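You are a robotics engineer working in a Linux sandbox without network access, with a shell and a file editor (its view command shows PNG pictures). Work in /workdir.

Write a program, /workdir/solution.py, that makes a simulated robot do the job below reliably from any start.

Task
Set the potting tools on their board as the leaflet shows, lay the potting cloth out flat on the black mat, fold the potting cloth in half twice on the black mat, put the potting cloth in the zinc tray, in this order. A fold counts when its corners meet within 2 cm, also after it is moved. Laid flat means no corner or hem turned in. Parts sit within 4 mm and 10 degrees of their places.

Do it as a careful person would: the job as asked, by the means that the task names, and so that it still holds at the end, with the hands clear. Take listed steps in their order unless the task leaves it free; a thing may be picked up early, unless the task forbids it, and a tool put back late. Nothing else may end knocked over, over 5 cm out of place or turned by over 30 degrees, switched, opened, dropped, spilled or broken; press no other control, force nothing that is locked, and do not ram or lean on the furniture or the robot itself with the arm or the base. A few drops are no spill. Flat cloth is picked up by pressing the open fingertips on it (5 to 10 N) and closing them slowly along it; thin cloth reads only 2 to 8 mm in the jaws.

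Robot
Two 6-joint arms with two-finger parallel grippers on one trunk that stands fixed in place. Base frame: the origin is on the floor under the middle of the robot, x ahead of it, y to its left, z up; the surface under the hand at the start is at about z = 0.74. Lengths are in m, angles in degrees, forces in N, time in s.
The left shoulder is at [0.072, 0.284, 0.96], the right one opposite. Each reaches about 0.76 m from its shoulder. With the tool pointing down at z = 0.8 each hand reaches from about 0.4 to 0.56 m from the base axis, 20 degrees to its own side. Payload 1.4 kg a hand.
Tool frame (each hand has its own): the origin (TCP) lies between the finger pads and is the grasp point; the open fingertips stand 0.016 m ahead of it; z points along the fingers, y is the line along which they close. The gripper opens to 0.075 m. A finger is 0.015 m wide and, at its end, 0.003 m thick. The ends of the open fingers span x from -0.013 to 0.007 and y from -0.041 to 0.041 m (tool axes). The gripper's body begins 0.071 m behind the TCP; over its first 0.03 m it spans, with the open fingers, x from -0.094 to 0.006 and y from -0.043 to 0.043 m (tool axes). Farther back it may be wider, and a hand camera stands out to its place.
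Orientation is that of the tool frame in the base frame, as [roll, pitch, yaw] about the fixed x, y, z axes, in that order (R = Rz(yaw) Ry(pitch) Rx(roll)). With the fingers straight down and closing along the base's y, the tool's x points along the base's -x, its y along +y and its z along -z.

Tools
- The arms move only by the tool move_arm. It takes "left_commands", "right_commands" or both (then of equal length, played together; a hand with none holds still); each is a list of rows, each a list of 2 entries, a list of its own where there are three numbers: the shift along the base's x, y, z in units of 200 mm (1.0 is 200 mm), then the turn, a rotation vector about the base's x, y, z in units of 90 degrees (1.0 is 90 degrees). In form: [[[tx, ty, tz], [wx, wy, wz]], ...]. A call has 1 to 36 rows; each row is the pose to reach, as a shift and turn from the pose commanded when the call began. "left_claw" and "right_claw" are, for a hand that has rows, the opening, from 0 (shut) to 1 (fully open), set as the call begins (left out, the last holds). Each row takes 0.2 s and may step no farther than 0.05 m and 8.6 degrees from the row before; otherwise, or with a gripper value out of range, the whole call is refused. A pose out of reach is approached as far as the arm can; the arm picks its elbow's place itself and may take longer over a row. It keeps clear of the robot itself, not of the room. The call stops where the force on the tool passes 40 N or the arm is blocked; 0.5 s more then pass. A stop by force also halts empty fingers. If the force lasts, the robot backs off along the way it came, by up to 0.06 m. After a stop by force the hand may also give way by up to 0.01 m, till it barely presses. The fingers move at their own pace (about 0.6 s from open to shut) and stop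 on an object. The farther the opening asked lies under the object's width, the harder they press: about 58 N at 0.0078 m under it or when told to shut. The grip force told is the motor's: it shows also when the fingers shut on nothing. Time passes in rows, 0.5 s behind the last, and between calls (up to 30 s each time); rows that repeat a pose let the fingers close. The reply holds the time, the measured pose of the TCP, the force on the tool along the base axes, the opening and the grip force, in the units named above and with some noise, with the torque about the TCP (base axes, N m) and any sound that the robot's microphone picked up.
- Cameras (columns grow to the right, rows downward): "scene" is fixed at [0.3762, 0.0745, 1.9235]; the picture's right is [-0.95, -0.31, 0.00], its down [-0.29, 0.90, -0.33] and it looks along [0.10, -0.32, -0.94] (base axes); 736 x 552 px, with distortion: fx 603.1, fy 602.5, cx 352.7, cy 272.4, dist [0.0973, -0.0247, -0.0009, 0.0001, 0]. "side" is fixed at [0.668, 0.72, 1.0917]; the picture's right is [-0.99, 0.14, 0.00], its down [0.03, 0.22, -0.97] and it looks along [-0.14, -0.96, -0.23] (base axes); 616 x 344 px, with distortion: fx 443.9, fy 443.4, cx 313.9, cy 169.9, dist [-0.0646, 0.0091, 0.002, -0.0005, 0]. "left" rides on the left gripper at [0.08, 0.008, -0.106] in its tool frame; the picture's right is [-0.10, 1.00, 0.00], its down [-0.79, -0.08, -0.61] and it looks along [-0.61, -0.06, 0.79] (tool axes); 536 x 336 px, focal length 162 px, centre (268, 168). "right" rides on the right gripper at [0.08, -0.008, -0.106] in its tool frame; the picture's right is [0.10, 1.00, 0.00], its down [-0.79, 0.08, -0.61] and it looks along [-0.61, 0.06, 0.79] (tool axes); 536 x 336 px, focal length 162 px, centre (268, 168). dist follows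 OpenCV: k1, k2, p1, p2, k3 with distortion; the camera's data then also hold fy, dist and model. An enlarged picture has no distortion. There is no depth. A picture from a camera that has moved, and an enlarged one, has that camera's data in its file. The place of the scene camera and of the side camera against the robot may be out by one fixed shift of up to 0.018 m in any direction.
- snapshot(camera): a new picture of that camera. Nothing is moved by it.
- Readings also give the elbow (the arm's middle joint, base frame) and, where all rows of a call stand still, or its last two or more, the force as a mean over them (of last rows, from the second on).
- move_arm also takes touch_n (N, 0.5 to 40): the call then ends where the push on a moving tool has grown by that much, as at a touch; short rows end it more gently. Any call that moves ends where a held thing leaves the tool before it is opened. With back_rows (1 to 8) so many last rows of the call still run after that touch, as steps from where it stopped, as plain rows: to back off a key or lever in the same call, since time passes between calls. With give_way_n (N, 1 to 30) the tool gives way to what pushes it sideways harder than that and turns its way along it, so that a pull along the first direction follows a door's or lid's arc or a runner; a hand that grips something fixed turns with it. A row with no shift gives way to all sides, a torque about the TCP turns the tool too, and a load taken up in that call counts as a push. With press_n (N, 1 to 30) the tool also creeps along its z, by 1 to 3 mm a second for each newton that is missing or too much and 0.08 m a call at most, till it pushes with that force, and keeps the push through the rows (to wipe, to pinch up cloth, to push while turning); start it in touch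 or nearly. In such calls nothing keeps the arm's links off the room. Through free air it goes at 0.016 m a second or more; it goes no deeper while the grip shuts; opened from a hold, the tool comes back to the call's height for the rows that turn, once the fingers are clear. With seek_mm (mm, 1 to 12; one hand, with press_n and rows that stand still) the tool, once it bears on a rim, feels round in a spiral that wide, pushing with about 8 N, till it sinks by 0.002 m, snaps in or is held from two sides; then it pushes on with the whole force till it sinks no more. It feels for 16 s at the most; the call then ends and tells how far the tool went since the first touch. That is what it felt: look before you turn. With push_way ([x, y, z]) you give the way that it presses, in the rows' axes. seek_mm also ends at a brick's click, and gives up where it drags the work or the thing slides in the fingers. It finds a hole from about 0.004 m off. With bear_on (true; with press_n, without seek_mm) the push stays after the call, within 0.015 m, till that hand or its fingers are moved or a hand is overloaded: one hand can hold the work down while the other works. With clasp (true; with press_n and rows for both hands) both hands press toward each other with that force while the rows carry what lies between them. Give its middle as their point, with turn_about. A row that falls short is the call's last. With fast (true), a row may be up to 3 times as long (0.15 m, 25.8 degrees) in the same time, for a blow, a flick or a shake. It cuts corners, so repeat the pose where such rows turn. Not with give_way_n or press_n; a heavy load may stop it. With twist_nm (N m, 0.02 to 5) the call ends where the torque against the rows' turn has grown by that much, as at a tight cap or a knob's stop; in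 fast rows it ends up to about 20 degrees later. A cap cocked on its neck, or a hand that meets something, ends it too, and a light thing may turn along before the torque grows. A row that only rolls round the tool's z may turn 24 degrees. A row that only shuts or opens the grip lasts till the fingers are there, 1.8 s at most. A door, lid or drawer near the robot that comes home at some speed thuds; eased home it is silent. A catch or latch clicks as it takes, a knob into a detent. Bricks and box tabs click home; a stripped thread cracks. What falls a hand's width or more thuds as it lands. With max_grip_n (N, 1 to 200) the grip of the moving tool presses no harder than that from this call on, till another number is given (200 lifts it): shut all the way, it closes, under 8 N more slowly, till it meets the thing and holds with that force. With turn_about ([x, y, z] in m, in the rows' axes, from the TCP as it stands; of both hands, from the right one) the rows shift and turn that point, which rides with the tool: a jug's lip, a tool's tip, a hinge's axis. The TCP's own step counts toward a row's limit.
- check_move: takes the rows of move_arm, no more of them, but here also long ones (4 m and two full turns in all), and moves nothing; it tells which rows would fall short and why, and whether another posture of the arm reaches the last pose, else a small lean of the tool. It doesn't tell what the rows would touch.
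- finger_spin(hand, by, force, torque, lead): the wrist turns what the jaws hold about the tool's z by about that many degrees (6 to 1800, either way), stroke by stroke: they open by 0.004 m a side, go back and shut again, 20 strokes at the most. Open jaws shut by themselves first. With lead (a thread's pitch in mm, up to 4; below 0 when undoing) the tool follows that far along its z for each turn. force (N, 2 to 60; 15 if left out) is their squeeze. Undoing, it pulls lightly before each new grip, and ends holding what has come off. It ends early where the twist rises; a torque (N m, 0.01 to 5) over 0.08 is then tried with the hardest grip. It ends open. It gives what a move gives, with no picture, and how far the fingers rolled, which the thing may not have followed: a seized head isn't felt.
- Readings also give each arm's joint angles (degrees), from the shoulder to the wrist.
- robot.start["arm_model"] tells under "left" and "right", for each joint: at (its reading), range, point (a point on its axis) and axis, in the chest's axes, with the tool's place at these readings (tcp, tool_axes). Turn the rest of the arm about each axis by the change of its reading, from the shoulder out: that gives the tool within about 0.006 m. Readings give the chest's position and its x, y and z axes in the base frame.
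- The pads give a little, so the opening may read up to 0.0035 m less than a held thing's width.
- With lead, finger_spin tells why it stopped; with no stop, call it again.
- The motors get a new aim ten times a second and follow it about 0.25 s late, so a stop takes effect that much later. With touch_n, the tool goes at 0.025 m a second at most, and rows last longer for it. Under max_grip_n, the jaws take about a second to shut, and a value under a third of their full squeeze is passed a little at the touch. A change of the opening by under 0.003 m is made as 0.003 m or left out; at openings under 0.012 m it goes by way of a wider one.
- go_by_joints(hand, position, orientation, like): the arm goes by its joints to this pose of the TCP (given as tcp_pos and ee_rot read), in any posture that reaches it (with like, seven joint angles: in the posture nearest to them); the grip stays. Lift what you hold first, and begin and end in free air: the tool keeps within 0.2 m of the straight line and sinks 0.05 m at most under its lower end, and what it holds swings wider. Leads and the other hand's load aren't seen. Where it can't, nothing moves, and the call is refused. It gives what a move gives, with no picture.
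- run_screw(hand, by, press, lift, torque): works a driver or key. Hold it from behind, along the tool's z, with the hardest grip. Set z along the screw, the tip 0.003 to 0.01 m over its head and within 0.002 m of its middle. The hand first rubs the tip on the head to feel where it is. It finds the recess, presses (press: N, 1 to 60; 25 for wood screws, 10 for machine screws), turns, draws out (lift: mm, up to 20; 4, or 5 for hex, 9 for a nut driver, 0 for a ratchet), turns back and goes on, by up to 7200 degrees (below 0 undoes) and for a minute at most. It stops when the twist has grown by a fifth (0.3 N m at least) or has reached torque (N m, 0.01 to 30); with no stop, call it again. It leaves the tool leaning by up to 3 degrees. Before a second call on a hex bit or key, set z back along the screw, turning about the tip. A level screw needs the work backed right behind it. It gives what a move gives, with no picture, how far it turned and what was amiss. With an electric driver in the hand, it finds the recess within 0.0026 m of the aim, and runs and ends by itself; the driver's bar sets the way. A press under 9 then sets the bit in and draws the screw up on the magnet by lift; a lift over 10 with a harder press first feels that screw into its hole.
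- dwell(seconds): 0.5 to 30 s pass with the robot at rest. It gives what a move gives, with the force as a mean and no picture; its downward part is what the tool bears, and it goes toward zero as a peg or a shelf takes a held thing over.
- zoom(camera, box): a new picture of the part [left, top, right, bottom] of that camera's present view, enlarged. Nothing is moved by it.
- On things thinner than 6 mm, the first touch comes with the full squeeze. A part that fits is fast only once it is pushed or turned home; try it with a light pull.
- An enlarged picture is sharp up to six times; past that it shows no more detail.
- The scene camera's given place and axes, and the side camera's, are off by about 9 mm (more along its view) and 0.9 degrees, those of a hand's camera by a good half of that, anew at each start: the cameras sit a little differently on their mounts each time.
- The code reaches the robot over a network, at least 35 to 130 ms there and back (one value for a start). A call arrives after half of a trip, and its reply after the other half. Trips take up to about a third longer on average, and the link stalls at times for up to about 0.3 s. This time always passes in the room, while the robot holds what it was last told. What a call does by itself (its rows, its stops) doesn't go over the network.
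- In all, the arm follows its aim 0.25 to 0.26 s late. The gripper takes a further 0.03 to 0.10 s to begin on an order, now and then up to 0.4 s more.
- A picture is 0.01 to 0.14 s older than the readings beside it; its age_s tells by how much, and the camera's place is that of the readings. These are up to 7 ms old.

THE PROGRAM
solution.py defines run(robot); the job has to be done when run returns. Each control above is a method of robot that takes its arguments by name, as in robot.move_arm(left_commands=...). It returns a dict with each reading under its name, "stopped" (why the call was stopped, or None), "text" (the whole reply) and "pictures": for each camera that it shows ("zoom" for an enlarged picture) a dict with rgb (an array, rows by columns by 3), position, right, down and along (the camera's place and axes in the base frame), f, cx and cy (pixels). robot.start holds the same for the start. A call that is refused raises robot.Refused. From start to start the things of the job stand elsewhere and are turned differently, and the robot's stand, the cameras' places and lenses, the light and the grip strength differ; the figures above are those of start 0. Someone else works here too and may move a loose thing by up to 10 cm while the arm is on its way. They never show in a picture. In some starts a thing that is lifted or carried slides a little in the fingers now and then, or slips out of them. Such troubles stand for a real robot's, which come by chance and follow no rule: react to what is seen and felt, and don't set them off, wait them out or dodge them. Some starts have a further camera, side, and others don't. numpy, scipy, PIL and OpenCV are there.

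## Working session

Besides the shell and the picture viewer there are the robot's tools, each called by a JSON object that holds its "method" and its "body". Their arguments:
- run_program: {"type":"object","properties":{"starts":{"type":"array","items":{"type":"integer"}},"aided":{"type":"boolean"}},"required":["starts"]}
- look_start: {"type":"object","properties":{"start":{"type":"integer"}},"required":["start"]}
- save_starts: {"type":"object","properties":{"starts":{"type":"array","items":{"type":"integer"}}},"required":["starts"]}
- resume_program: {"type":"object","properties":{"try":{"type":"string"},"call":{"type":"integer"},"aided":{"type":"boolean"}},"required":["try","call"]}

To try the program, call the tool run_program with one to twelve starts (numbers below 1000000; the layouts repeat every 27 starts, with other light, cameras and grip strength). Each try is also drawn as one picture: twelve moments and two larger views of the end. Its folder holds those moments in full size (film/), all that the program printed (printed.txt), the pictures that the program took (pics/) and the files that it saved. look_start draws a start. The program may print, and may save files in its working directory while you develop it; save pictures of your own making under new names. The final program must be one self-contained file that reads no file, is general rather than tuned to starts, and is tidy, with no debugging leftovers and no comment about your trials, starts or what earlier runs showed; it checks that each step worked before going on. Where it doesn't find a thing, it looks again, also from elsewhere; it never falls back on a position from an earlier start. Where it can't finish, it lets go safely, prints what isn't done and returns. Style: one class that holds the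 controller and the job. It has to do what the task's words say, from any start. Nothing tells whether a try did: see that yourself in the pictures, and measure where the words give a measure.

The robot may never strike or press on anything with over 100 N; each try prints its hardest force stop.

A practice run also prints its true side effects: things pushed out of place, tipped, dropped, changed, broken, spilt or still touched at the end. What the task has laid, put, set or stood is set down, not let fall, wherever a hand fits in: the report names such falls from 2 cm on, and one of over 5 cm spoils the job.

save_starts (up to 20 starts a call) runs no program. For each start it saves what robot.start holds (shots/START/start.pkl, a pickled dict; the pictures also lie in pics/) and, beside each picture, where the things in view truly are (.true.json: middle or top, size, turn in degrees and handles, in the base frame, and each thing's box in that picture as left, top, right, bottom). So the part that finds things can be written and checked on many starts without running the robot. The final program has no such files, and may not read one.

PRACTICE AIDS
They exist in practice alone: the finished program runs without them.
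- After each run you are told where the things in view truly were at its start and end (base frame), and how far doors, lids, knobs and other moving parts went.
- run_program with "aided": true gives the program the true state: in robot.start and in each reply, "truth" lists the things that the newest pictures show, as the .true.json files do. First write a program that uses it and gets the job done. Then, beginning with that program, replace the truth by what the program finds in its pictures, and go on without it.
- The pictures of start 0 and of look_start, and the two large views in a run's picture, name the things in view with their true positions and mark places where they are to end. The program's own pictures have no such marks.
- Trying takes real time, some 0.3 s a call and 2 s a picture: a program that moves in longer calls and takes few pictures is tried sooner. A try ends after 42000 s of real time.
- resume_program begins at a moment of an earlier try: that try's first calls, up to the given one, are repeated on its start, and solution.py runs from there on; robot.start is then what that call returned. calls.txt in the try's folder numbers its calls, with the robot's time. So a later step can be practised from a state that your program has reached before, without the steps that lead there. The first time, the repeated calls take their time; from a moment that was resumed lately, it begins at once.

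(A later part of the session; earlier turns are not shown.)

```bash
cd /workdir && sed -n 216,322p src/p_cloth.py
```

```text
                log('   lay', 'way %.0f' % np.degrees(heading(option.way)), 'cost %.2f %.1f' % (option.cost, cost), 'drag', drag, 'len %.2f' % length, list(option.ends.values()))  # DEV
                self.follow(plans, 0.03, free=False)
                return option
            if cost < 50: log('   impassable')  # DEV
        return None

    # ------------------------------------------------------------ spreading the cloth

    def reach_for(self, hand, spots, fetching):
        """How hard it is for a hand to pinch each spot, and where: one that is too far off has to be stroked nearer first, at that cost."""
        count, ground = len(spots.hem), self.ground_costs()
        efforts = [self.pinch_options(hand, spots.points[k], heading(spots.along[k]), PINCH_GAP)[1].min() for k in np.arange(1, count + 1, 3) % count]
        efforts, handy = np.repeat(efforts, 3)[:count], ground.origin + 0.01 * np.argwhere((ground.room > 0.05) & (ground.cost < 2))
        handy = np.vstack([handy[np.linalg.norm(handy - SHOULDER[hand][:2], axis=1) < EASY_REACH], SHOULDER[hand][:2]])
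        excess, nearest = cKDTree(handy).query(spots.points)
        away = np.min([np.linalg.norm(spots.points - SHOULDER[h][:2], axis=1) for h in HANDS], 0)
        fetched = (efforts >= 50) & (excess > 0.01) & (excess < 0.16) & (away < 0.67)
        return np.where(fetched, fetching + 40 * excess, efforts), np.where(fetched[:, None], handy[nearest], spots.points)

    def choose_grips(self, view, trailing, rng, noise, fetching, both):
        """The two spots of the outline that are most worth holding, by their hands in the order to take them; or else one spot."""
        def grip(hand, k, T):
            return NS(spot=spots.points[k], point=places[hand][k], along=spots.along[k], hem=spots.hem[k], pose=T)

        spots, worth, places = edge_spots(view), {}, {}
        liking = ndimage.gaussian_filter1d(rng.normal(0, 5 * noise, len(spots.hem)), 7, mode="wrap")
        liking += np.clip(3 * (spots.points - view.middle) @ trailing, -0.25, 0.1)
        for hand in HANDS:
            efforts, places[hand] = self.reach_for(hand, spots, fetching)
            worth[hand] = spots.worth + liking - 0.15 * efforts
        span = places["left"][:, None] - places["right"]
        score = (worth["left"][:, None] + worth["right"] + hold_worth(spots)
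                 + np.interp(span[..., 1] / (np.linalg.norm(span, axis=2) + 1e-9), [-0.5, -0.3, 1.0], [-50, -0.6, 0]))
        best, near = NS(score=-1.5, grips=None), np.linalg.norm(spots.points[:, None] - spots.points, axis=2) < 0.025
        for _ in range(25 * both):
            i, k = np.unravel_index(score.argmax(), score.shape)
            if score[i, k] < best.score:
                break
            pair = {"left": i, "right": k}
            poses, cost = self.pinch_pair({h: places[h][pair[h]] for h in HANDS}, {h: heading(spots.along[pair[h]]) for h in HANDS}, PINCH_GAP, 0.2)
            approaches = {h: np.array([shifted(poses[h], max(SIDE[h] * z, 0) * UP) for z in (-0.14, -0.07, 0, 0.07, 0.14)]) for h in HANDS}
            cramped = crowding(self.arms_apart(approaches, PINCH_GAP))
            barred = {"right": cramped[:2].max(), "left": cramped[3:].max()}
            rating = score[i, k] - 0.3 * cramped[2] - 0.02 * min(barred.values()) - 0.005 * max(barred.values())
            if cost < 50 and rating > best.score:
                best = NS(score=rating, grips={h: grip(h, pair[h], poses[h])
                                               for h in sorted(HANDS, key=lambda h: -spots.hem[pair[h]] - 0.1 * barred[h])})
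                best.text = 'score %.2f worth %.1f %.1f hold %.1f len %.3f dir %d cost %.1f fetch %s' % (score[i, k], spots.worth[i], spots.worth[k], hold_worth(spots)[i, k], norm(spots.points[i] - spots.points[k]), np.degrees(heading(span[i, k])), cost, [int(1e3 * norm(g.point - g.spot)) for g in best.grips.values()])  # DEV
            score[np.ix_(near[i], near[k])] = -math.inf
        if best.grips:
            log('   pair', best.text)  # DEV
            return best.grips
        hand = max(HANDS, key=lambda h: worth[h].max())
        k = worth[hand].argmax()
        poses, costs = self.pinch_options(hand, places[hand][k], heading(spots.along[k]), PINCH_GAP)
        return {hand: grip(hand, k, poses[costs.argmin()])} if costs.min() < 50 else None

    def grip_anew(self, hand, grip, camera, berth):
        """The grip at about the same place as a camera shows the cloth now, so much farther from the other arm if it is near; or None."""
        view = self.look_at_cloth(camera, grip.point, 0.13)
        if view is None:
            return None
        spots = edge_spots(view)
        off = np.linalg.norm(spots.points - grip.point, axis=1)
        k = np.argmax(spots.worth - (off / 0.03) ** 2 + spots.along @ grip.along)
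        T, cost = self.pinch_options(hand, spots.points[k], heading(spots.along[k]), PINCH_GAP)
        apart = self.arms_apart({hand: T, OTHER[hand]: self.where(OTHER[hand])[None]}, PINCH_GAP)
        cost += 3 * (3 - (T[:, :3, :3] * grip.pose[:3, :3]).sum((1, 2))) + crowding(apart) + np.minimum(crowding(apart - berth), 20)
        log('   moved', hand, camera, np.round((spots.points[k] - grip.point) * 1e3), 'hem %.1f worth %.1f cost %.1f' % (spots.hem[k], spots.worth[k], cost.min()))  # DEV
        if off[k] > 0.045 or spots.worth[k] < -1.5 or cost.min() >= 50:
            return None
        return NS(spot=grip.spot, point=spots.points[k], along=spots.along[k], hem=spots.hem[k], pose=T[cost.argmin()])

    def take_edge(self, hand, grip):
        """Looks at a spot of the edge once more and pinches it; gives the grip that holds, or None."""
        for attempt in range(3):
            seen = self.grip_anew(hand, grip, "scene", 0.015 * attempt)
            if seen is None and not self.travel(hand, shifted(grip.pose, 0.1 * UP), PINCH_GAP):
                seen = self.grip_anew(hand, grip, hand, 0.015 * attempt)
            if seen is None:
                break
            grip, gap = seen, PINCH_GAP + 0.005 * attempt
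            T = shifted(grip.pose, lift_to(0.006 * attempt * across(grip.along), 0.0))
            if self.travel(hand, shifted(T, 0.07 * UP), gap, still=0):
                break
            dev_pinch(self, hand, T)  # DEV
            if self.pinch({hand: T}, gap) and (self.gap(hand) < WAD or attempt == 2):
                return grip
            self.let_go([hand], PINCH_GAP)
        return None

    def lay_from_one_hand(self, hand, grip):
        """Draws the cloth over the mat with the one hand that holds it."""
        grip.inward = heading(self.mat[:2, 3] - self.tip(hand)[:2])
        self.carry({hand: [np.r_[(self.tip(hand)[:2] + self.mat[:2, 3]) / 2, max(self.tip(hand)[2], MAT_Z + 0.25)]]})
        return self.lay_down(self.lay_options([hand], 0.0, [(0.0, 0.03), (0.34, 0.14)], 0.07), 0.36, {hand: grip})

    def lay_from_both_hands(self, view, held, overturn):
        """Lifts the cloth, draws it taut and lays it down; if it can with the side that lay up still up, or else turned over as asked."""
        span, middle = held["left"].spot - held["right"].spot, (held["left"].spot + held["right"].spot) / 2
        body = (view.middle - middle) @ across(unit(span)) * (-1 if overturn else 1)
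        width = norm(self.tip("left") - self.tip("right"))
        first = self.lay_options(HANDS, 0.3, [(-0.045, 0.17), (0.33, HALF_SIDE)], 0.07)[0]
        line = first.ends["left"] - first.ends["right"]
        over = (first.ends["left"] + first.ends["right"]) / 2 - 0.18 * first.way
        up = {h: np.r_[self.tip(h)[:2] + 0.3 * (view.middle - middle), MAT_Z + 0.16] for h in HANDS}
        high = {h: np.r_[over + SIDE[h] * unit(line) * max(width, min(width + 0.04, 0.2)) / 2, MAT_Z + 0.41] for h in HANDS}
```

```bash
cd /workdir && ls runs | tail -60 | tr '\n' ' '; echo; python3 sm.py runs/08[6-9]_start* 2>/dev/null | cut -c1-250
```

```text
067_start17 068_start17 069_start17 070_start17 071_start17 072_start24 073_start24 074_start24 075_start17 076_start17 077_start17 078_start54 078_start55 078_start57 078_start59 079_start17 080_start17 081_start17 082_start17 083_start17 085_start60 085_start63 085_start66 085_start79 086_start58 086_start62 086_start68 086_start87 087_start100 087_start106 087_start114 087_start58 087_start62 087_start81 087_start94 087_start98 088_start108 088_start109 088_start110 088_start111 088_start112 088_start113 088_start115 088_start117 088_start118 088_start119 088_start120 088_start122 089_start135 089_start139 089_start141 089_start143 089_start150 089_start152 089_start155 089_start157 089_start160 089_start162 089_start168 089_start170 
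6_start58 
6_start62 
6_start68 <items 817> R0:.19 R1:.54 R2:.56 R3:.43 R4:.45 R5:.52 S3[s40>d5] <flat 1307> <fold1 1355> <strip 1445> <fold2 1510>
6_start87 
_start100 <items 935> R0:.19 R1:.37 R2:.72 S6[s50>d6] <flat 1237> <fold1 1285> <strip 1380> <fold2 1448>
_start106 
_start114 <items 783> R0:.19 R2:.31 R3:.48 S1[s147>s147] R5:.67 R7:.54 R8:.31 R9:.42 R10:.45 R11:.55 R12:.28 R13:.30 R14:.26 R15:.27 S2[s151>s147] R18:.64
7_start58 <items 1027> R0:.19 R2:.59 S14[s98>m19] R17:.99 R18:.81 S6[s78>m4] <flat 1765> <fold1 1812> R46:.52 R48:.41 R49:.63 S2[s48>d7]
7_start62 <items 803> R0:.19 R1:.43 R2:.55 R3:.48 S9[s64>m4] R13:1.00 S7[s130>m40] R21:.99 R22:.82 R23:.68 R24:.54
7_start81 
7_start94 <items 904> R0:.20 R1:.27 R2:.42 R4:.46 R5:.43 R6:.57 R7:.65 R8:.57 S5[s35>m14] R14:.99 R15:.71 S5[s81>m19] R21:1.00 R22:.79
7_start98 <items 914> R0:.19 R1:.54 R2:.59 R3:.74 S5[s49>m20] R9:.98 R10:.83 S5[s84>s8] <flat 1518> <fold1 1563> <strip 1656> <fold2 1728>
_start108 <items 839> R0:.21 R1:.23 R2:.49 S4[s137>s135] R7:.74 S3[s129>s78] R11:.85 S5[s121>s138] R17:.65 S2[s168>s84] R20:.81 S5[s121>s79] R26:.78 S4[s148>s82] R31:.68 R32:.58 S5[s103>s76] R38:.76 S2[s148>s73] R41:.82 S3[s120>s69] R45:.84 S5[s120>s
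_start109 
_start110 <items 873> R0:.18 R1:.37 R2:.56 R3:.58 R4:.64 S4[s80>s4] <flat 1276> <fold1 1323> <strip 1407> <fold2 1477>
_start111 <items 715> R0:.19 R1:.58 R2:.65 S5[s64>m3] <flat 994> <fold1 1042> <strip 1149> <fold2 1213>
_start112 <items 819> R0:.19 R1:.24 R2:.48 S9[s53>m4] <flat 1169> <fold1 1220> <strip 1455> <strip 1782> <strip 1980> R57:.44 R58:.48 R59:.27 R60:.52
_start113 <items 848> R0:.20 R1:.58 R2:.65 S3[s41>m5] <flat 1113> <fold1 1162> <strip 1246> <fold2 1320>
_start115 <items 1409> R0:.19 R1:.65 R2:.60 S8[s65>n6] <flat 1772> <fold1 1820> <strip 1902> <fold2 1971>
_start117 <items 813> R0:.19 R1:.31 R2:.26 R3:.45 R4:.76 S6[s119>m4] <flat 1311> <fold1 1357> <strip 1437> <strip 1570> <fold2 1632>
_start118 <items 649> R0:.19 R1:.32 R2:.44 R3:.45 R4:.51 R5:.46 R6:.39 R7:.68 R8:.54 R9:.52 R10:.41 R11:.41 R12:.51 R13:.48 R14:.30 R15:.47 R16:.31 R17:.28 R18:.59 S6[s81>d7] <flat 1927> <fold1 1975> <strip 2048> <fold2 2120>
_start119 <items 1218> R0:.18 S1[s56>s56] R2:.89 S1[s57>s57] R4:.91 S3[s74>m4] <flat 1468> <fold1 1519> <strip 1632> <fold2 1698>
_start120 <items 840> R0:.18 R1:.39 R2:.62 S4[s58>s4] <flat 1124> <fold1 1168> <strip 1253> <fold2 1315> R59:.23 R60:.23 R61:.23 R62:.23 R63:.23 R64:.23 R65:.23 R66:.23
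_start122 <items 1120> R0:.19 R1:.23 R2:.21 R3:.27 R4:.57 S1[s56>s56] R6:.82 S8[s134>n24] R15:.97 R16:.73 S5[s76>s6] <flat 1929> <fold1 1978> <strip 2104> <fold2 2170>
_start135 
_start139 <items 1090> R0:.19 R1:.23 R2:.54 R3:.49 S5[s101>s96] R9:.76 S5[s93>s60] R15:.87 R16:.69 S5[s106>s7] <flat 1811> <fold1 1860> <strip 2026> R39:.50 S4[s166>s154] R44:.61 S5[s110>s56] R50:.88 R51:.75 S1[s68>s68]
_start141 
_start143 <items 840> R0:.19 R1:.22 R2:.52 R3:.58 S5[s58>m18] R9:.98 R10:.82 S5[s138>n5] <flat 1503> <fold1 1559> <strip 1621> <fold2 1694> R35:.26 R36:.24 R37:.33 R38:.49 R39:.35 R40:.38 R41:.28 R42:.45 R43:.26 R44:.22 R45:.61
_start150 <items 889> R0:.18 R1:.28 R2:.28 S5[s76>n6] <flat 1191> <fold1 1243> <strip 1371> <fold2 1437> R29:.26 R30:.28 R31:.27 R32:.38 R33:.41 S5[s100>s52] R39:.87 S7[s71>m3] <flat 2134> <fold1 2187> <strip 2287> <fold2 2360>
_start152 <items 832> R0:.18 R1:.52 R2:.68 S1[s162>s162] R4:.68 S8[s74>m19] R13:1.01 R14:.77 S5[s69>m3] <flat 1478> <fold1 1526> <strip 1656> R35:.43 R36:.44 R37:.33 R38:.31 R39:.28 R40:.31 R41:.27 R42:.36 R43:.37 R44:.36 S3[s130>s130] R48:.69 R49:.6
_start155 <items 885> R0:.19 R1:.37 R2:.56 R3:.51 S1[s105>s105] R5:.78 S9[s60>m12] R15:1.00 R16:.76 S1[s96>s96] R18:.77 S5[s110>m5] <flat 1745> <fold1 1793> <strip 1900> <fold2 1970>
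_start157 <items 1209> R0:.19 R1:.39 S6[s136>s8] <flat 1483> <fold1 1542> <strip 1697> <fold2 1761> R30:.23 R31:.31 R32:.32 R33:.35 R34:.38 R35:.40 R36:.75 S9[s119>s22] R46:.98 S2[s54>m16]
_start160 <items 933> R0:.19 R1:.17 R2:.52 R3:.50 S4[s122>s113] R8:.71 S3[s96>s7] <flat 1396> <fold1 1445> <strip 1547> <fold2 1616> R33:.26 R34:.24 R35:.45 R36:.66 R37:.59 S5[s79>m5] <flat 2190> <fold1 2239> <strip 2340> <fold2 2406>
_start162 <items 840> R0:.21 R1:.31 R2:.65 R3:.50 R4:.45 R5:.50 R6:.64 S7[s111>s4] <flat 1414> <fold1 1463> <strip 1556> <fold2 1624> R36:.26 R37:.22 R38:.29 R39:.33 R40:.34 R41:.49 R42:.33 R43:.45 R44:.67 R45:.46 S4[m35>m33] R50:.96 R51:.77
_start168 <items 928> R0:.19 R1:.22 R2:.20 R3:.38 R4:.44 R5:.44 R6:.42 R7:.27 R8:.25 R9:.25 R10:.32 R11:.46 R12:.51 R13:.34 R14:.27 R15:.30 R16:.21 R17:.32 R18:.28 R19:.41 R20:.26 R21:.29 R22:.27 R23:.27
_start170 
```

```bash
cd /workdir && grep -n "ROUND 012" runs/089_start168/dev.txt; awk '/ROUND 012/,/ROUND 020/' runs/089_start168/dev.txt | cut -c1-330 | head -90
```

```text
387:ROUND 012_round share 0.51 {'left': '1.0', 'right': '1.0'} open 0.51 tshort [112, 91, 200, 208] z [7, 1, 1, 1] t 1716 n 1095
ROUND 012_round share 0.51 {'left': '1.0', 'right': '1.0'} open 0.51 tshort [112, 91, 200, 208] z [7, 1, 1, 1] t 1716 n 1095
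   moved left scene [ 1. -2.] hem 1.0 worth 2.0 cost 0.0
   corner dist [70, 216, 259, 250]
   pinch left lean 0 0.0027 [[-2, -1, 1], [-2, -2, -1], [-4, -3, -1]]
   moved right scene [-1. 19.] hem 1.0 worth 1.9 cost 0.7
   corner dist [233, 58, 129, 260]
   pinch right lean 32 0.0024 [[-1, 0, 5], [-2, -1, 3], [2, 1, 4]]
   [stop] 1121 stopped in row 18 (right hand): the arm was blocked; the commanded pos
   stretch 0.260 -> 0.260 0.260 0.0 0.0024
   lay way -84 cost 0.36 6.1 drag 0.0 len 0.36 [array([0.371, 0.027])]
   board share 0.84 [-0.  0.]
   tray moved [ 2.5 -2.5]
   pair score 2.73 worth 1.2 1.5 hold 0.5 len 0.248 dir 21 cost 1.6 fetch [0, 0]
ROUND 013_round share 0.34 {'right': '1.0', 'left': '1.0'} open 0.34 tshort [192, 235, 210, 188] z [29, 1, 1, 2] t 1793 n 1136
   moved right scene [ 3. -1.] hem 0.8 worth 1.2 cost 2.1
   corner dist [92, 47, 148, 250]
   pinch right lean 28 0.0041 [[2, 3, 8], [1, 3, 4], [4, 1, 5]]
   moved left scene [-1.  1.] hem 1.0 worth 1.2 cost 0.3
   corner dist [196, 256, 152, 51]
   pinch left lean 20 0.0024 [[1, 0, 3], [-2, 0, -2], [-1, 1, -2]]
   [stop] 1160 stopped in row 22 (right hand): the arm was blocked; the commanded pos
   [stop] 1168 stopped in row 8 (left hand): the held thing left the tool; the comman
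   stretch 0.267 -> 0.447 0.501 0.0 0.0024
   lay way -74 cost 0.36 12.2 drag 0.035 len 0.36 [array([0.39 , 0.033])]
   board share 0.84 [ 0. -0.]
   tray moved [-2.5 -0. ]
   pair score 2.75 worth 1.1 1.5 hold 0.3 len 0.176 dir 93 cost 0.5 fetch [0, 0]
ROUND 014_round share 0.27 {'right': '1.0', 'left': '0.5'} open 0.27 tshort [238, 95, 109, 198] z [1, 1, 1, 24] t 1884 n 1183
   moved right scene [1. 0.] hem 1.0 worth 1.6 cost 0.3
   corner dist [246, 36, 236, 111]
   pinch right lean 16 0.0017 [[1, -1, 3], [-1, -1, 1], [4, -4, 1]]
   moved left scene [-8. -9.] hem 0.7 worth 1.4 cost 1.0
   corner dist [72, 209, 157, 63]
   pinch left lean 12 0.0031 [[-3, 1, 2], [-2, 0, 0], [-4, 0, 1]]
   [stop] 1210 stopped in row 7 (right hand): the held thing left the tool; the comma
   stretch 0.152 -> 0.152 0.152 0.0031 0.0
   lay way -84 cost 0.06 3.9 drag 0.07 len 0.36 [array([0.371, 0.047])]
   [stop] 1218 stopped in row 11 (left hand): the held thing left the tool; the comma
   board share 0.84 [-0.  0.]
   pair score 3.15 worth 2.0 1.5 hold -0.1 len 0.151 dir 118 cost 2.6 fetch [0, 0]
ROUND 015_round share 0.30 {'left': '1.0', 'right': '0.6'} open 0.30 tshort [271, 246, 72, 155] z [1, 2, 1, 3] t 1950 n 1224
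   moved left scene [ 1. -1.] hem 1.0 worth 2.0 cost 1.8
   corner dist [65, 157, 230, 90]
   pinch left lean 16 0.0024 [[3, -2, 5], [4, -4, 4], [7, -5, 4]]
   moved right scene [ 3. -6.] hem 0.7 worth 1.5 cost 0.6
   corner dist [149, 53, 259, 65]
   pinch right lean 32 0.0024 [[4, 1, 6], [4, -1, 2], [3, 1, 2]]
   [stop] 1251 stopped in row 15 (right hand): the held thing left the tool; the comm
   stretch 0.143 -> 0.143 0.143 0.0 0.0
   board share 0.83 [ 0. -0.]
   pair score 1.08 worth 0.7 0.5 hold 0.1 len 0.148 dir 38 cost 0.6 fetch [0, 0]
ROUND 016_round share 0.21 {'left': '0.7', 'right': '0.0'} open 0.22 tshort [259, 243, 199, 212] z [1, 29, 1, 18] t 2008 n 1259
   moved left scene [-2. -3.] hem 0.5 worth 0.5 cost 0.0
   corner dist [141, 141, 70, 124]
   pinch left lean 4 0.0034 [[2, 1, 3], [0, 2, -2], [-3, 1, -2]]
   moved right scene [ 1. -0.] hem 0.0 worth 0.5 cost 0.7
   corner dist [69, 66, 187, 63]
   [stop] 1283 stopped in row 3 (right hand): the held thing left the tool; the comma
   pinch right lean 32 0.0 [[1, 3, 10], [0, 3, 7], [4, 5, 7]]
   moved right scene [ 92. -26.] hem 0.0 worth -0.7 cost 122.6
   moved right right [-1. 13.] hem 0.0 worth 0.4 cost 1.4
   corner dist [56, 55, 176, 67]
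   pinch right lean 40 0.0065 [[1, 3, 8], [0, 2, 5], [3, 9, 5]]
   [stop] 1300 stopped in row 14 (left hand): the held thing left the tool; the comma
   stretch 0.214 -> 0.214 0.214 0.0 0.0044
   lay way -84 cost 0.37 4.8 drag 0.0 len 0.36 [array([0.371, 0.027])]
   board share 0.83 [-0.  0.]
   pair score 3.02 worth 2.0 0.8 hold 0.5 len 0.242 dir 101 cost 0.8 fetch [0, 0]
ROUND 017_round share 0.32 {'left': '1.0', 'right': '0.7'} open 0.33 tshort [228, 253, 176, 154] z [14, 2, 11, 5] t 2098 n 1314
   moved left scene [ 1. -1.] hem 1.0 worth 2.0 cost 0.0
   corner dist [264, 148, 66, 188]
   pinch left lean 0 0.0024 [[1, 0, 1], [0, -1, -1], [0, -1, -1]]
   moved right scene [0. 1.] hem 1.0 worth 1.0 cost 0.8
   corner dist [70, 93, 265, 88]
   pinch right lean 16 0.002 [[1, 2, 3], [-1, 2, 1], [2, 3, 1]]
   [stop] 1342 stopped in row 22 (left hand): the force on the tool passed its limit 
   stretch 0.175 -> 0.175 0.175 0.0 0.002
   lay way -84 cost 0.37 9.8 drag 0.0 len 0.36 [array([0.371, 0.027])]
   board share 0.84 [ 0. -0.]
   pair score 2.18 worth 1.9 0.4 hold 0.4 len 0.216 dir 108 cost 0.4 fetch [0, 0]
ROUND 018_round share 0.28 {'left': '1.0', 'right': '0.4'} open 0.31 tshort [273, 262, 161, 120] z [10, 3, 1, 28] t 2177 n 1357
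   moved left scene [ 0. -3.] hem 1.0 worth 1.9 cost 0.0
   corner dist [100, 181, 60, 202]
   pinch left lean 0 0.0027 [[-1, -1, 1], [-1, -1, 0], [-2, -3, 0]]
   moved right scene [-1.  1.] hem 1.0 worth 1.0 cost 0.3
   corner dist [115, 129, 226, 27]
   pinch right lean 20 0.0024 [[1, 2, 3], [0, 2, 1], [3, 7, 2]]
   [stop] 1380 stopped in row 24 (left hand): the force on the tool passed its limit 
   stretch 0.130 -> 0.280 0.252 0.0024 0.0024
   flip -0.014 1
```

```bash
cd /workdir && cat src/h_plan.py
```

```text
    # ------------------------------------------------------------ keeping clear

    def solids(self, skip=()):
        found = {"platform": [solid(pose(p=PLATFORM[0]), PLATFORM[1])]}
        found["table"] = [solid(pose(p=[0, 0, TABLE_Z - 0.1]), (3, 3, 0.1))]
        found.update(self.furniture(), **self.item_solids(), heap=self.heap)
        return [s for name, parts in found.items() if name not in skip for s in parts]

    def furniture(self):
        F = self.table_frame()
        rim = [solid(self.tray @ pose(p=[*(TRAY_HALF * side), 0]), (*np.where(side, 0.002, TRAY_HALF), TRAY_RIM))
               for side in ((1, 0), (-1, 0), (0, 1), (0, -1))]
        return {"board": [solid(shifted(self.board, -UP * 0.02), (*BOARD_HALF, 0.02))], "tray": rim,
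                "leaflet": [solid(F @ pose(turn([0, 0.55, 0]), [0.38, 0.335, 0.1]), (0.06, 0.25, 0.17))],
                "wall": [solid(F @ pose(p=[0.97, 0, 0]), (0.5, 3, 3))]}

    def item_solids(self):
        return {item.name: [solid(self.poses[item.name] @ s.T, s.half, s.radius) for s in item.solids] for item in KIT if item.name in self.poses}

    def clearance(self, hand, T, q, gap, skip=(), load=None):
        """Least distance of an arm, at true tool poses T with angles q, from the things round it and the other arm."""
        balls = hand_balls(gap) if load is None else np.vstack([hand_balls(gap), load])
        centres, solids = placed(T, balls[:, :3]), self.solids(skip)
        links, link_radii = arm_balls(hand, q)
        least = np.minimum(least_distance(solids, centres, balls[:, 3]), least_distance(solids, links, link_radii))
        if OTHER[hand] not in skip:
            other = OTHER[hand]
            theirs = hand_balls(self.gap(other))[::3]
            others, other_radii = arm_balls(other, self.motor_angles(other))
            others = np.vstack([others, apply(self.where(other), theirs[:, :3]), SHOULDER[other], SHOULDER[other] - 0.06 * UP])
            other_radii = np.r_[other_radii, theirs[:, 3] + 0.01, 0.06, 0.06]
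            mine, radii = np.concatenate([centres[:, ::3], links], 1), np.r_[balls[::3, 3] + 0.01, link_radii]
            for centre, radius in zip(others, other_radii):
                least = np.minimum(least, (np.linalg.norm(mine - centre, axis=2) - radii).min(1) - radius)
        foot = solid(pose(p=SHOULDER[hand] - 0.05 * UP), (0, 0, 0.1), 0.055)
        return np.minimum(least, least_distance([foot], centres, balls[:, 3]))

    def pose_quality(self, hand, T, gap, skip=(), load=None):
        """Joint slack and clearance for true tool poses; poses out of reach get no clearance."""
        q, slack = self.angles_for(hand, T)
        room, ok = np.full(len(T), -1.0), slack > 0.02
        if ok.any():
            room[ok] = self.clearance(hand, T[ok], q[ok], gap, skip, load)
        return slack, room

    def way_to(self, hand, goal, gap=0.0, load=None, skip=()):
        """Joint path to these motor angles, by way of a raised posture where the direct way is not clear."""
        start, width = self.motor_angles(hand), max(gap, self.gap(hand))

        def room(route):
            q = np.concatenate([np.linspace(a, b, int(np.abs(b - a).max() / 0.04) + 2) for a, b in zip(route, route[1:])])
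            T = np.array([true_pose(hand, self.errors[hand], x, 0.0) for x in q])
            clear = self.clearance(hand, T, q, width, skip, load)
            from_start, to_goal = (np.linalg.norm(T[:, :3, 3] - T[i, :3, 3], axis=1) for i in (0, -1))
            wanted = np.minimum(0.03, np.minimum(clear[0] - 0.004 + 0.1 * from_start, clear[-1] - 0.004 + 0.1 * to_goal))
            return (clear - wanted).min()

        def raised(q, by):
            return np.clip(q - by * np.array([0, 1.0, 0.2, -0.8, 0, 0]), JOINT_LOW + 0.05, JOINT_HIGH - 0.05)

        def folded(q):
            return np.r_[q[0], PARKED[1:4] - [0.25, 0, 0.25], PARKED[4], q[5]]

        routes = [[start, goal]] + [[start, raised((start + goal) / 2, by), goal] for by in (0.2, 0.45)]
        routes += [[start, raised(start, by), raised(goal, by), goal] for by in (0.2, 0.45)]
        routes += [[start, raised(start, 0.25), folded(start), folded(goal), raised(goal, 0.25), goal]]
        route = next((r for r in routes if room(r) >= 0), None) or max(routes, key=room)
        return [q for a, b in zip(route, route[1:]) for q in self.swing(hand, b, a)]

    def travel(self, hand, T, gap=None, load=None, skip=(), **options):
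        """Takes an arm clear of everything to a tool pose, setting its opening on the way."""
        path = self.way_to(hand, self.angles_for(hand, T)[0], gap or 0.0, load, skip)
        return self.play({hand: path}, None if gap is None else {hand: gap}, free=True, **options)

    def park(self, hands=HANDS):
        """Folds arms out to their sides, clear of the table and of the scene camera's view."""
        for group in [hands] + 2 * [[h] for h in hands]:
            paths = {h: (self.swing if self.tray is None else self.way_to)(h, self.parking[h]) for h in group if not self.parked(h)}
            if paths:
                self.play(paths, free=True)

    def parked(self, hand):
        return np.abs(self.motor_angles(hand) - self.parking[hand]).max() < 0.1

    def choose_parking(self):
        """Lets each arm park as far back as it takes to leave board and tray in the scene camera's sight."""
        eye = self.scene_pose[:3, 3]
        rays = np.vstack([apply(T, box_grid((0, 0), half, 0.025)) for T, half in ((self.board, BOARD_HALF), (self.tray, TRAY_HALF))]) - eye
        for hand in HANDS:
            centres, radii = arm_balls(hand, PARKINGS)
            passing = np.linalg.norm(np.cross(centres[..., None, :] - eye, rays), axis=-1) / np.linalg.norm(rays, axis=1)
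            self.parking[hand] = PARKINGS[((passing < radii[:, None] + 0.01).any(1).sum(1) + 3 * np.arange(len(PARKINGS))).argmin()]

    def arms_apart(self, poses, gap=0.01):
        """Least distance between the two arms at these tool poses (n x 4 x 4 for each)."""
        balls, sets = hand_balls(gap)[::2], []
        for h in HANDS:
            links, radii = arm_balls(h, self.angles_for(h, poses[h])[0])
            sets.append(np.concatenate([placed(poses[h], balls[:, :3]), links], 1))
        radii, (a, b) = np.r_[balls[:, 3] + 0.004, radii], sets
        squares = (a ** 2).sum(2)[:, :, None] + (b ** 2).sum(2)[:, None] - 2 * a @ b.transpose(0, 2, 1)
        return (np.sqrt(np.maximum(squares, 0)) - radii[:, None] - radii).min((1, 2))

    def tip(self, hand):
        return apply(self.where(hand), FINGERTIP)

    def plan_carry(self, hand, points, start, wishes, hinge=None, others=None):
        """Tool poses, near the wished axes, that lead the fingertips from a start pose through points; and their cost.

        A hinge is the tool axis that lies along a held crease; others are the other hand's poses at the same times."""
        last, turns = self.angles_for(hand, start)[0][None], NEAR_TURNS if hinge is None else hinge_turns(hinge)
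        totals, layers = np.zeros(1), []
        for i, (p, wish) in enumerate(zip(points, wishes)):
            if hinge is None:
                T = tip_poses(np.concatenate([wish @ turns, turn([0, 0, heading(p - SHOULDER[hand])]) @ STANCES]), p)
                cost = 0.7 * (2 - T[:, :3, 1] @ wish[:, 1] - T[:, :3, 2] @ wish[:, 2])
            else:
                T = tip_poses(wish @ turns, p)
                cost = 6 * (1 - T[:, :3, :3] @ hinge @ (wish @ hinge)) + (6 if i == len(points) - 1 else 2.5 if i > len(points) - 7 else 0.5) * (1 - T[:, :3, 2] @ wish[:, 2])
            q, slack = self.angles_for(hand, T)
            cost += 3 * np.maximum(0.2 - slack, 0)
            best = np.argsort(cost + 100 * (slack < 0.04))[:min(250, (slack >= 0.04).sum())]
            if not len(best):
                return None, math.inf
            T, q = T[best], q[best]
            room = self.clearance(hand, T, q, 0.01, skip=("table", OTHER[hand]))
            room = np.minimum(room, lowest(T, 0.01, 0.005) - MAT_Z + 0.018)
            cost = cost[best] + 60 * np.maximum(0.028 - room, 0) + 50 * (room < 0.008)
            if others is not None:
                cost += crowding(self.arms_apart({hand: T, OTHER[hand]: others[i][None]})) / 2
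            steps = totals + 3 * (((q[:, None] - last) * [1, 1, 1, 1, 1, 0.6]) ** 2).sum(2)
            layers.append((T, steps.argmin(1)))
            totals, last = steps.min(1) + cost, q
        k, poses = totals.argmin(), []
        for T, back in layers[::-1]:
            poses.insert(0, T[k])
            k = back[k]
        return poses, float(totals.min())

    def follow(self, plans, step=0.03, **options):
        """Leads one or both hands through their poses in step with each other."""
        last, paths = {h: self.where(h) for h in plans}, {h: [] for h in plans}
        for goals in zip(*plans.values()):
            goals = dict(zip(plans, goals))
            count = max(len(self.line(h, goals[h], step, last[h])) for h in plans)
            for h in plans:
                between = [blend(last[h], goals[h], (i + 1) / count) for i in range(count)]
                tips = np.linspace(apply(last[h], FINGERTIP), apply(goals[h], FINGERTIP), count + 1)[1:]
                paths[h] += list(self.angles_for(h, tip_poses(np.array(between)[:, :3, :3], tips))[0])
            last = goals
        return self.play(paths, **{"free": True, **options})

    def plan_routes(self, starts, routes, axes=None, creased=False):
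        """Plans the fingertips' polylines from start poses; axes are the wished tool axes at their corners."""
        plans, costs, tasks = {}, {}, {}
        points, at = waypoints([[apply(starts[h], FINGERTIP), *routes[h]] for h in routes], 0.06)
        for h, p in zip(routes, points):
            marks = [pose(R) for R in [starts[h][:3, :3], *(axes[h] if axes else [starts[h][:3, :3]] * len(routes[h]))]]
            wishes = [blend(marks[math.ceil(s) - 1], marks[math.ceil(s)], s - math.ceil(s) + 1)[:3, :3] for s in at]
            tasks[h] = (h, p, starts[h], wishes, unit(np.cross(starts[h][:3, 1], UP)) @ starts[h][:3, :3] if creased else None)
            plans[h], costs[h] = self.plan_carry(*tasks[h])
            if costs[h] >= 50:
                return plans, costs[h]
        if len(plans) == 2 and crowding(self.arms_apart({h: np.array(plans[h]) for h in HANDS})).any():
            for h in (*HANDS, HANDS[0]):
                plans[h], costs[h] = self.plan_carry(*tasks[h], plans[OTHER[h]])
        return plans, sum(costs.values())

    def carry(self, routes, axes=None, step=0.03, **options):
        """Leads the fingertips of one or both hands along polylines; returns False if there is no clear way."""
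        plans, cost = self.plan_routes({h: self.where(h) for h in routes}, routes, axes)
        if cost < 50:
            self.follow(plans, step, **options)
        return cost < 50

    def passable(self, plans):
        """Whether the robot itself finds the hands' way through these poses clear of its body and of its other arm."""
        rows = {}
        for h, poses in plans.items():
            origin = tool_pose(h, self.aim[h])
            goals = [tool_pose(h, q) for q in self.angles_for(h, np.array(poses))[0]]
            rows[h + "_commands"] = [(pose_change(origin, T) / ROW_UNITS[:, None]).tolist() for T in goals[:36]]
        try:
            return shortfall(self.robot.check_move(**rows)) < 0.004
        except self.robot.Refused:
            return True
```

```bash
cd /workdir && ls runs/089_start168 | grep -v "^v_\|^[0-9][0-9][0-9]_" | head -30; sed -n '1119,1123p;1159,1161p;1341,1343p;1379,1381p' runs/089_start168/calls.txt | cut -c1-400; cat exp/devhead.py | head -120
```

```text
calls.txt
ck_652.pkl
dev.txt
film
film.png
p_000_area.pkl
p_001_area.pkl
p_002_area.pkl
pics
printed.txt
solution.py
1119 1767.8 s move_arm
1120 1770.2 s move_arm
1121 1771.1 s go_by_joints
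1122 1773.0 s move_arm
1123 1773.4 s check_move
1159 1843.7 s move_arm
1160 1844.9 s move_arm
1161 1846.2 s move_arm
1341 2154.6 s move_arm
1342 2155.3 s go_by_joints
1343 2156.6 s move_arm
1379 2223.8 s move_arm
1380 2225.1 s move_arm
1381 2226.3 s move_arm


import pickle, time, glob, os
from PIL import Image
np.set_printoptions(precision=3, suppress=True, linewidth=200)
LOG = open('dev.txt', 'w')
def log(*a):
    print(*a, file=LOG); LOG.flush()
def slim(cam):
    return {k: v for k, v in vars(cam).items() if k not in ('image', 'tones', 'maps')}
def things(r):
    return {t['name']: t for t in r['truth']}
class Counted:
    def __init__(s, robot):
        s._cap = [3200]; s._r = robot; s.start = robot.start; s.Refused = robot.Refused; s.n = 0; s.real = {}; s.truth = {t['name']: t for t in robot.start.get('truth', [])}
    def __getattr__(s, k):
        f = getattr(s._r, k)
        def g(**a):
            s.n += 1
            t0 = time.time(); r = f(**a); key = k + ('P' if 'press_n' in a else ''); s.real[key] = s.real.get(key, 0) + time.time() - t0
            if r.get('clock',0)>getattr(s,'_cap',[1e9])[0]: s._cap[0]+=60;raise TimeoutError
            if r.get('truth'): s.truth.update({t['name']: t for t in r['truth']})
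            if r.get('stopped'): log('   [stop]', s.n, r['stopped'][:70])
            if 'short' in r.get('text',''): i=r['text'].index('short');log('   [short]',s.n,r['text'][max(0,i-80):i+120].replace('\n',' '))
            return r
        return g
def ck_key(r): return 'ck_%.1f_%.3f_%.3f' % (r['clock'], r['left_tcp_pos'][0], r['right_tcp_pos'][1])
def checkpoint(j, name=''):
    j.reading = j.robot.dwell(seconds=0.5)
    d = {k: v for k, v in vars(j).items() if k not in ('robot', 'reading', 'sightings')}
    d['_n'] = j.robot.n; d['_pos'] = (j.reading['clock'], j.reading['left_tcp_pos'], j.reading['right_tcp_pos'])
    pickle.dump(d, open('ck_%d.pkl' % j.robot.n, 'wb')); log('CHECKPOINT', name, 'call', j.robot.n, 'clock', j.reading['clock'])
def restore(robot):
    r = robot.start; best = None
    for f in sorted(glob.glob('/workdir/runs/*/ck_*.pkl'))[::-1][:400]:
        d = pickle.load(open(f, 'rb')); c, l, rr = d['_pos']
        e = abs(c - r['clock']) * .01 + norm(np.subtract(l, r['left_tcp_pos'])) + norm(np.subtract(rr, r['right_tcp_pos']))
        if best is None or e < best[0]: best = (e, d, f)
        if e < 3e-4: break
    log('restored', best[2], best[0])
    j = PottingJob.__new__(PottingJob); vars(j).update(best[1]); j.robot = Counted(robot); j.robot.n = j._n; j.reading = r
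    j.aim_lost=dict.fromkeys(HANDS,True);vars(j).setdefault('rolls',{});vars(j).setdefault('handled',set())
    if j.band['left'].ndim==1: j.band={h:np.tile(FRICTION_BAND,(2,1)) for h in HANDS}
    return j
def ortho_view(cam, T, half, res):
    xs = np.arange(-half, half, res) + res / 2
    X, Y = np.meshgrid(xs, xs[::-1]); return sample(cam.rgb, project(cam, apply(T, np.stack([X, Y, 0 * X], -1))))
def box_round(cam, P, margin=8):
    u = project(cam, P); lo = u.min(0) - margin; hi = u.max(0) + margin; h, w = cam.rgb.shape[:2]
    return [max(0, lo[0]), max(0, lo[1]), min(w, hi[0]), min(h, hi[1])]
FRAMES = []
def frame(im, label=''):
    im = np.ascontiguousarray(im); cv2.putText(im, str(label), (4, 16), 0, .55, (255, 255, 0), 1)
    Image.fromarray(im).save('f_%03d.png' % len(FRAMES)); FRAMES.append(label)
```

```bash
cd /workdir && cat vl.py; cat exp/p1.py; grep -n "def crowding" -A8 src/*.py; grep -n "def hand_balls" -A22 src/*.py; grep -n "def arm_balls" -A16 src/*.py
```

```text
# montage of new-format v_ files: vv.py cols size files...
exec(open('dev.py').read())
import sys,pickle
from PIL import Image
def vload(f):
    d=pickle.load(open(f,'rb'));rgb=cv2.imdecode(d['rgb'],1);n=rgb.shape[0]
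    unk=np.unpackbits(d['unk'])[:n*n].reshape(n,n)>0
    V=cloth_view(d['origin'],d['tones'].astype(np.float32),unk,d['origin']+n*PLAN_STEP/2)
    if V is None: V=NS(origin=d['origin'],share=0)
    V.rgb=rgb;V.d=d;V.tones=d['tones'].astype(np.float32);V.off=d['mat'][:2,3]-np.array(d['tmat']['top'][:2]) if d['tmat'] else np.zeros(2)
    V.C=np.array(d['truth']['own_corners']) if d['truth'] else None
    return V
def job(ck):
    d=pickle.load(open(ck,'rb'));j=PottingJob.__new__(PottingJob);vars(j).update(d);j.reading={}
    for h in HANDS:
        T=tool_pose(h,PARKED);j.reading.update({h+'_tcp_pos':T[:3,3].tolist(),h+'_ee_rot':Rotation.from_matrix(T[:3,:3]).as_euler('xyz',degrees=True).tolist(),h+'_finger_gap':.06})
    return j
def log(*a): print(*a)
_stage=dev_stage
def dev_stage(j,name,arg=None):
    _stage(j,name,arg)
    if name=='items' and not hasattr(j,'t_items'): j.t_items=j.reading['clock'];j.robot._cap[0]=max(min(j.t_items+1700,2550),j.t_items+1200)
    if name=='fold1' and not getattr(j,'once',0): j.once=1;j.robot._cap[0]=max(j.robot._cap[0],j.reading['clock']+550)
def may_redo(j): return not hasattr(j,'redone') and j.robot._cap[0]-j.reading['clock']>600
def dev_redo(j):
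    if may_redo(j) and int(j.reading['clock']*10)%4==0 and abs(wrap(4*heading(j.mat[:,0])))<1.5: j.redone=1;log('FORCED REDO from mat');return True
_stow=PottingJob.stow_cloth
def stow(j,*a):
    r=_stow(j,*a);log('STOWED',r,pairs(j))
    if r and may_redo(j): j.redone=1;log('FORCED REDO from tray');return False
    return r
PottingJob.stow_cloth=stow
_attempt=PottingJob.attempt
def attempt(j,step):
    for _ in range(3):
        try: return _attempt(j,step)
        except TimeoutError: raise
        except Exception: log('BUG',traceback.format_exc()[-900:]);j.leave_off()
PottingJob.attempt=attempt
def run(robot):
    j=PottingJob(Counted(robot));j.keep=0;j.robot._cap[0]=1500
    log('UNDONE',guarded(j.perform));guarded(dev_done,j)
src/d_space.py:79:def crowding(apart):
src/d_space.py-80-    """The cost of bringing the two arms this near to each other."""
src/d_space.py-81-    return 30 * np.maximum(0.045 - apart, 0) + 100 * (apart < 0.012)
src/d_space.py-82-
src/d_space.py-83-
src/d_space.py-84-def tip_poses(R, points):
src/d_space.py-85-    """Tool poses with these axes that put the fingertips at the points."""
src/d_space.py-86-    T = np.tile(np.eye(4), (len(R), 1, 1))
src/d_space.py-87-    T[:, :3, :3], T[:, :3, 3] = R, points - R @ FINGERTIP
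src/d_space.py:20:def hand_balls(gap):
src/d_space.py-21-    """Balls (x, y, z, radius) that fill out a gripper with this opening, its wrist and its camera, in the tool frame."""
src/d_space.py-22-    balls = []
src/d_space.py-23-    for s, (z, back, thick) in itertools.product((1, -1), FINGER):
src/d_space.py-24-        r = thick / 2
src/d_space.py-25-        xs = np.linspace(back + r, 0.007 - r, math.ceil((0.007 - back) / max(0.012, thick)) + 1)
src/d_space.py-26-        balls += [(x, s * (gap / 2 + r), z - r * (z > 0.01), r) for x in xs]
src/d_space.py-27-    balls += [(x, y, -0.073, 0.014) for x in np.linspace(-0.083, -0.005, 4) for y in np.linspace(-0.033, 0.033, 4)]
src/d_space.py-28-    balls += [(0.003, y, -0.095, 0.014) for y in (-0.02, 0.0, 0.02)]
src/d_space.py-29-    balls += [(-0.044, 0, z, 0.033) for z in (-0.1, -0.13)] + [(-0.088, 0, -0.1, 0.02), (*WRIST_IN_TOOL, 0.052)]
src/d_space.py-30-    return np.array(balls + [(x, 0, -0.12, 0.013) for x in (0.0, 0.025, 0.05, 0.07)] + [(0.093, 0, -0.117, 0.024)])
src/d_space.py-31-
src/d_space.py-32-
src/d_space.py-33-def arm_balls(hand, q):
src/d_space.py-34-    """Centres (... x n x 3) and radii of balls along the upper arm, the forearm and the wrist link."""
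src/d_space.py-35-    joints = arm_joints(hand, q)
src/d_space.py-36-    centres = [joints[..., i, :] * (1 - s) + joints[..., i + 1, :] * s
src/d_space.py-37-               for i, s in ((0, 0.4), (0, 0.7), (1, 0), (1, 0.2), (1, 0.4), (1, 0.6), (1, 0.8), (2, 0), (2, 0.5))]
src/d_space.py-38-    return np.stack(centres, -2), np.array([0.04, 0.04, 0.055, 0.055, 0.05, 0.045, 0.045, 0.045, 0.045])
src/d_space.py-39-
src/d_space.py-40-
src/d_space.py-41-def placed(T, points):
src/d_space.py-42-    """The points under each of the poses (m x n x 3)."""
src/d_space.py:33:def arm_balls(hand, q):
src/d_space.py-34-    """Centres (... x n x 3) and radii of balls along the upper arm, the forearm and the wrist link."""
src/d_space.py-35-    joints = arm_joints(hand, q)
src/d_space.py-36-    centres = [joints[..., i, :] * (1 - s) + joints[..., i + 1, :] * s
src/d_space.py-37-               for i, s in ((0, 0.4), (0, 0.7), (1, 0), (1, 0.2), (1, 0.4), (1, 0.6), (1, 0.8), (2, 0), (2, 0.5))]
src/d_space.py-38-    return np.stack(centres, -2), np.array([0.04, 0.04, 0.055, 0.055, 0.05, 0.045, 0.045, 0.045, 0.045])
src/d_space.py-39-
src/d_space.py-40-
src/d_space.py-41-def placed(T, points):
src/d_space.py-42-    """The points under each of the poses (m x n x 3)."""
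src/d_space.py-43-    return points @ np.swapaxes(T[..., :3, :3], -1, -2) + T[..., None, :3, 3]
src/d_space.py-44-
src/d_space.py-45-
src/d_space.py-46-def lowest(T, gap, behind):
src/d_space.py-47-    """How low a gripper comes at these tool poses, but for the ends of its fingers up to this far behind the TCP."""
src/d_space.py-48-    body = hand_balls(gap)
src/d_space.py-49-    body = body[body[:, 2] < -behind]
```

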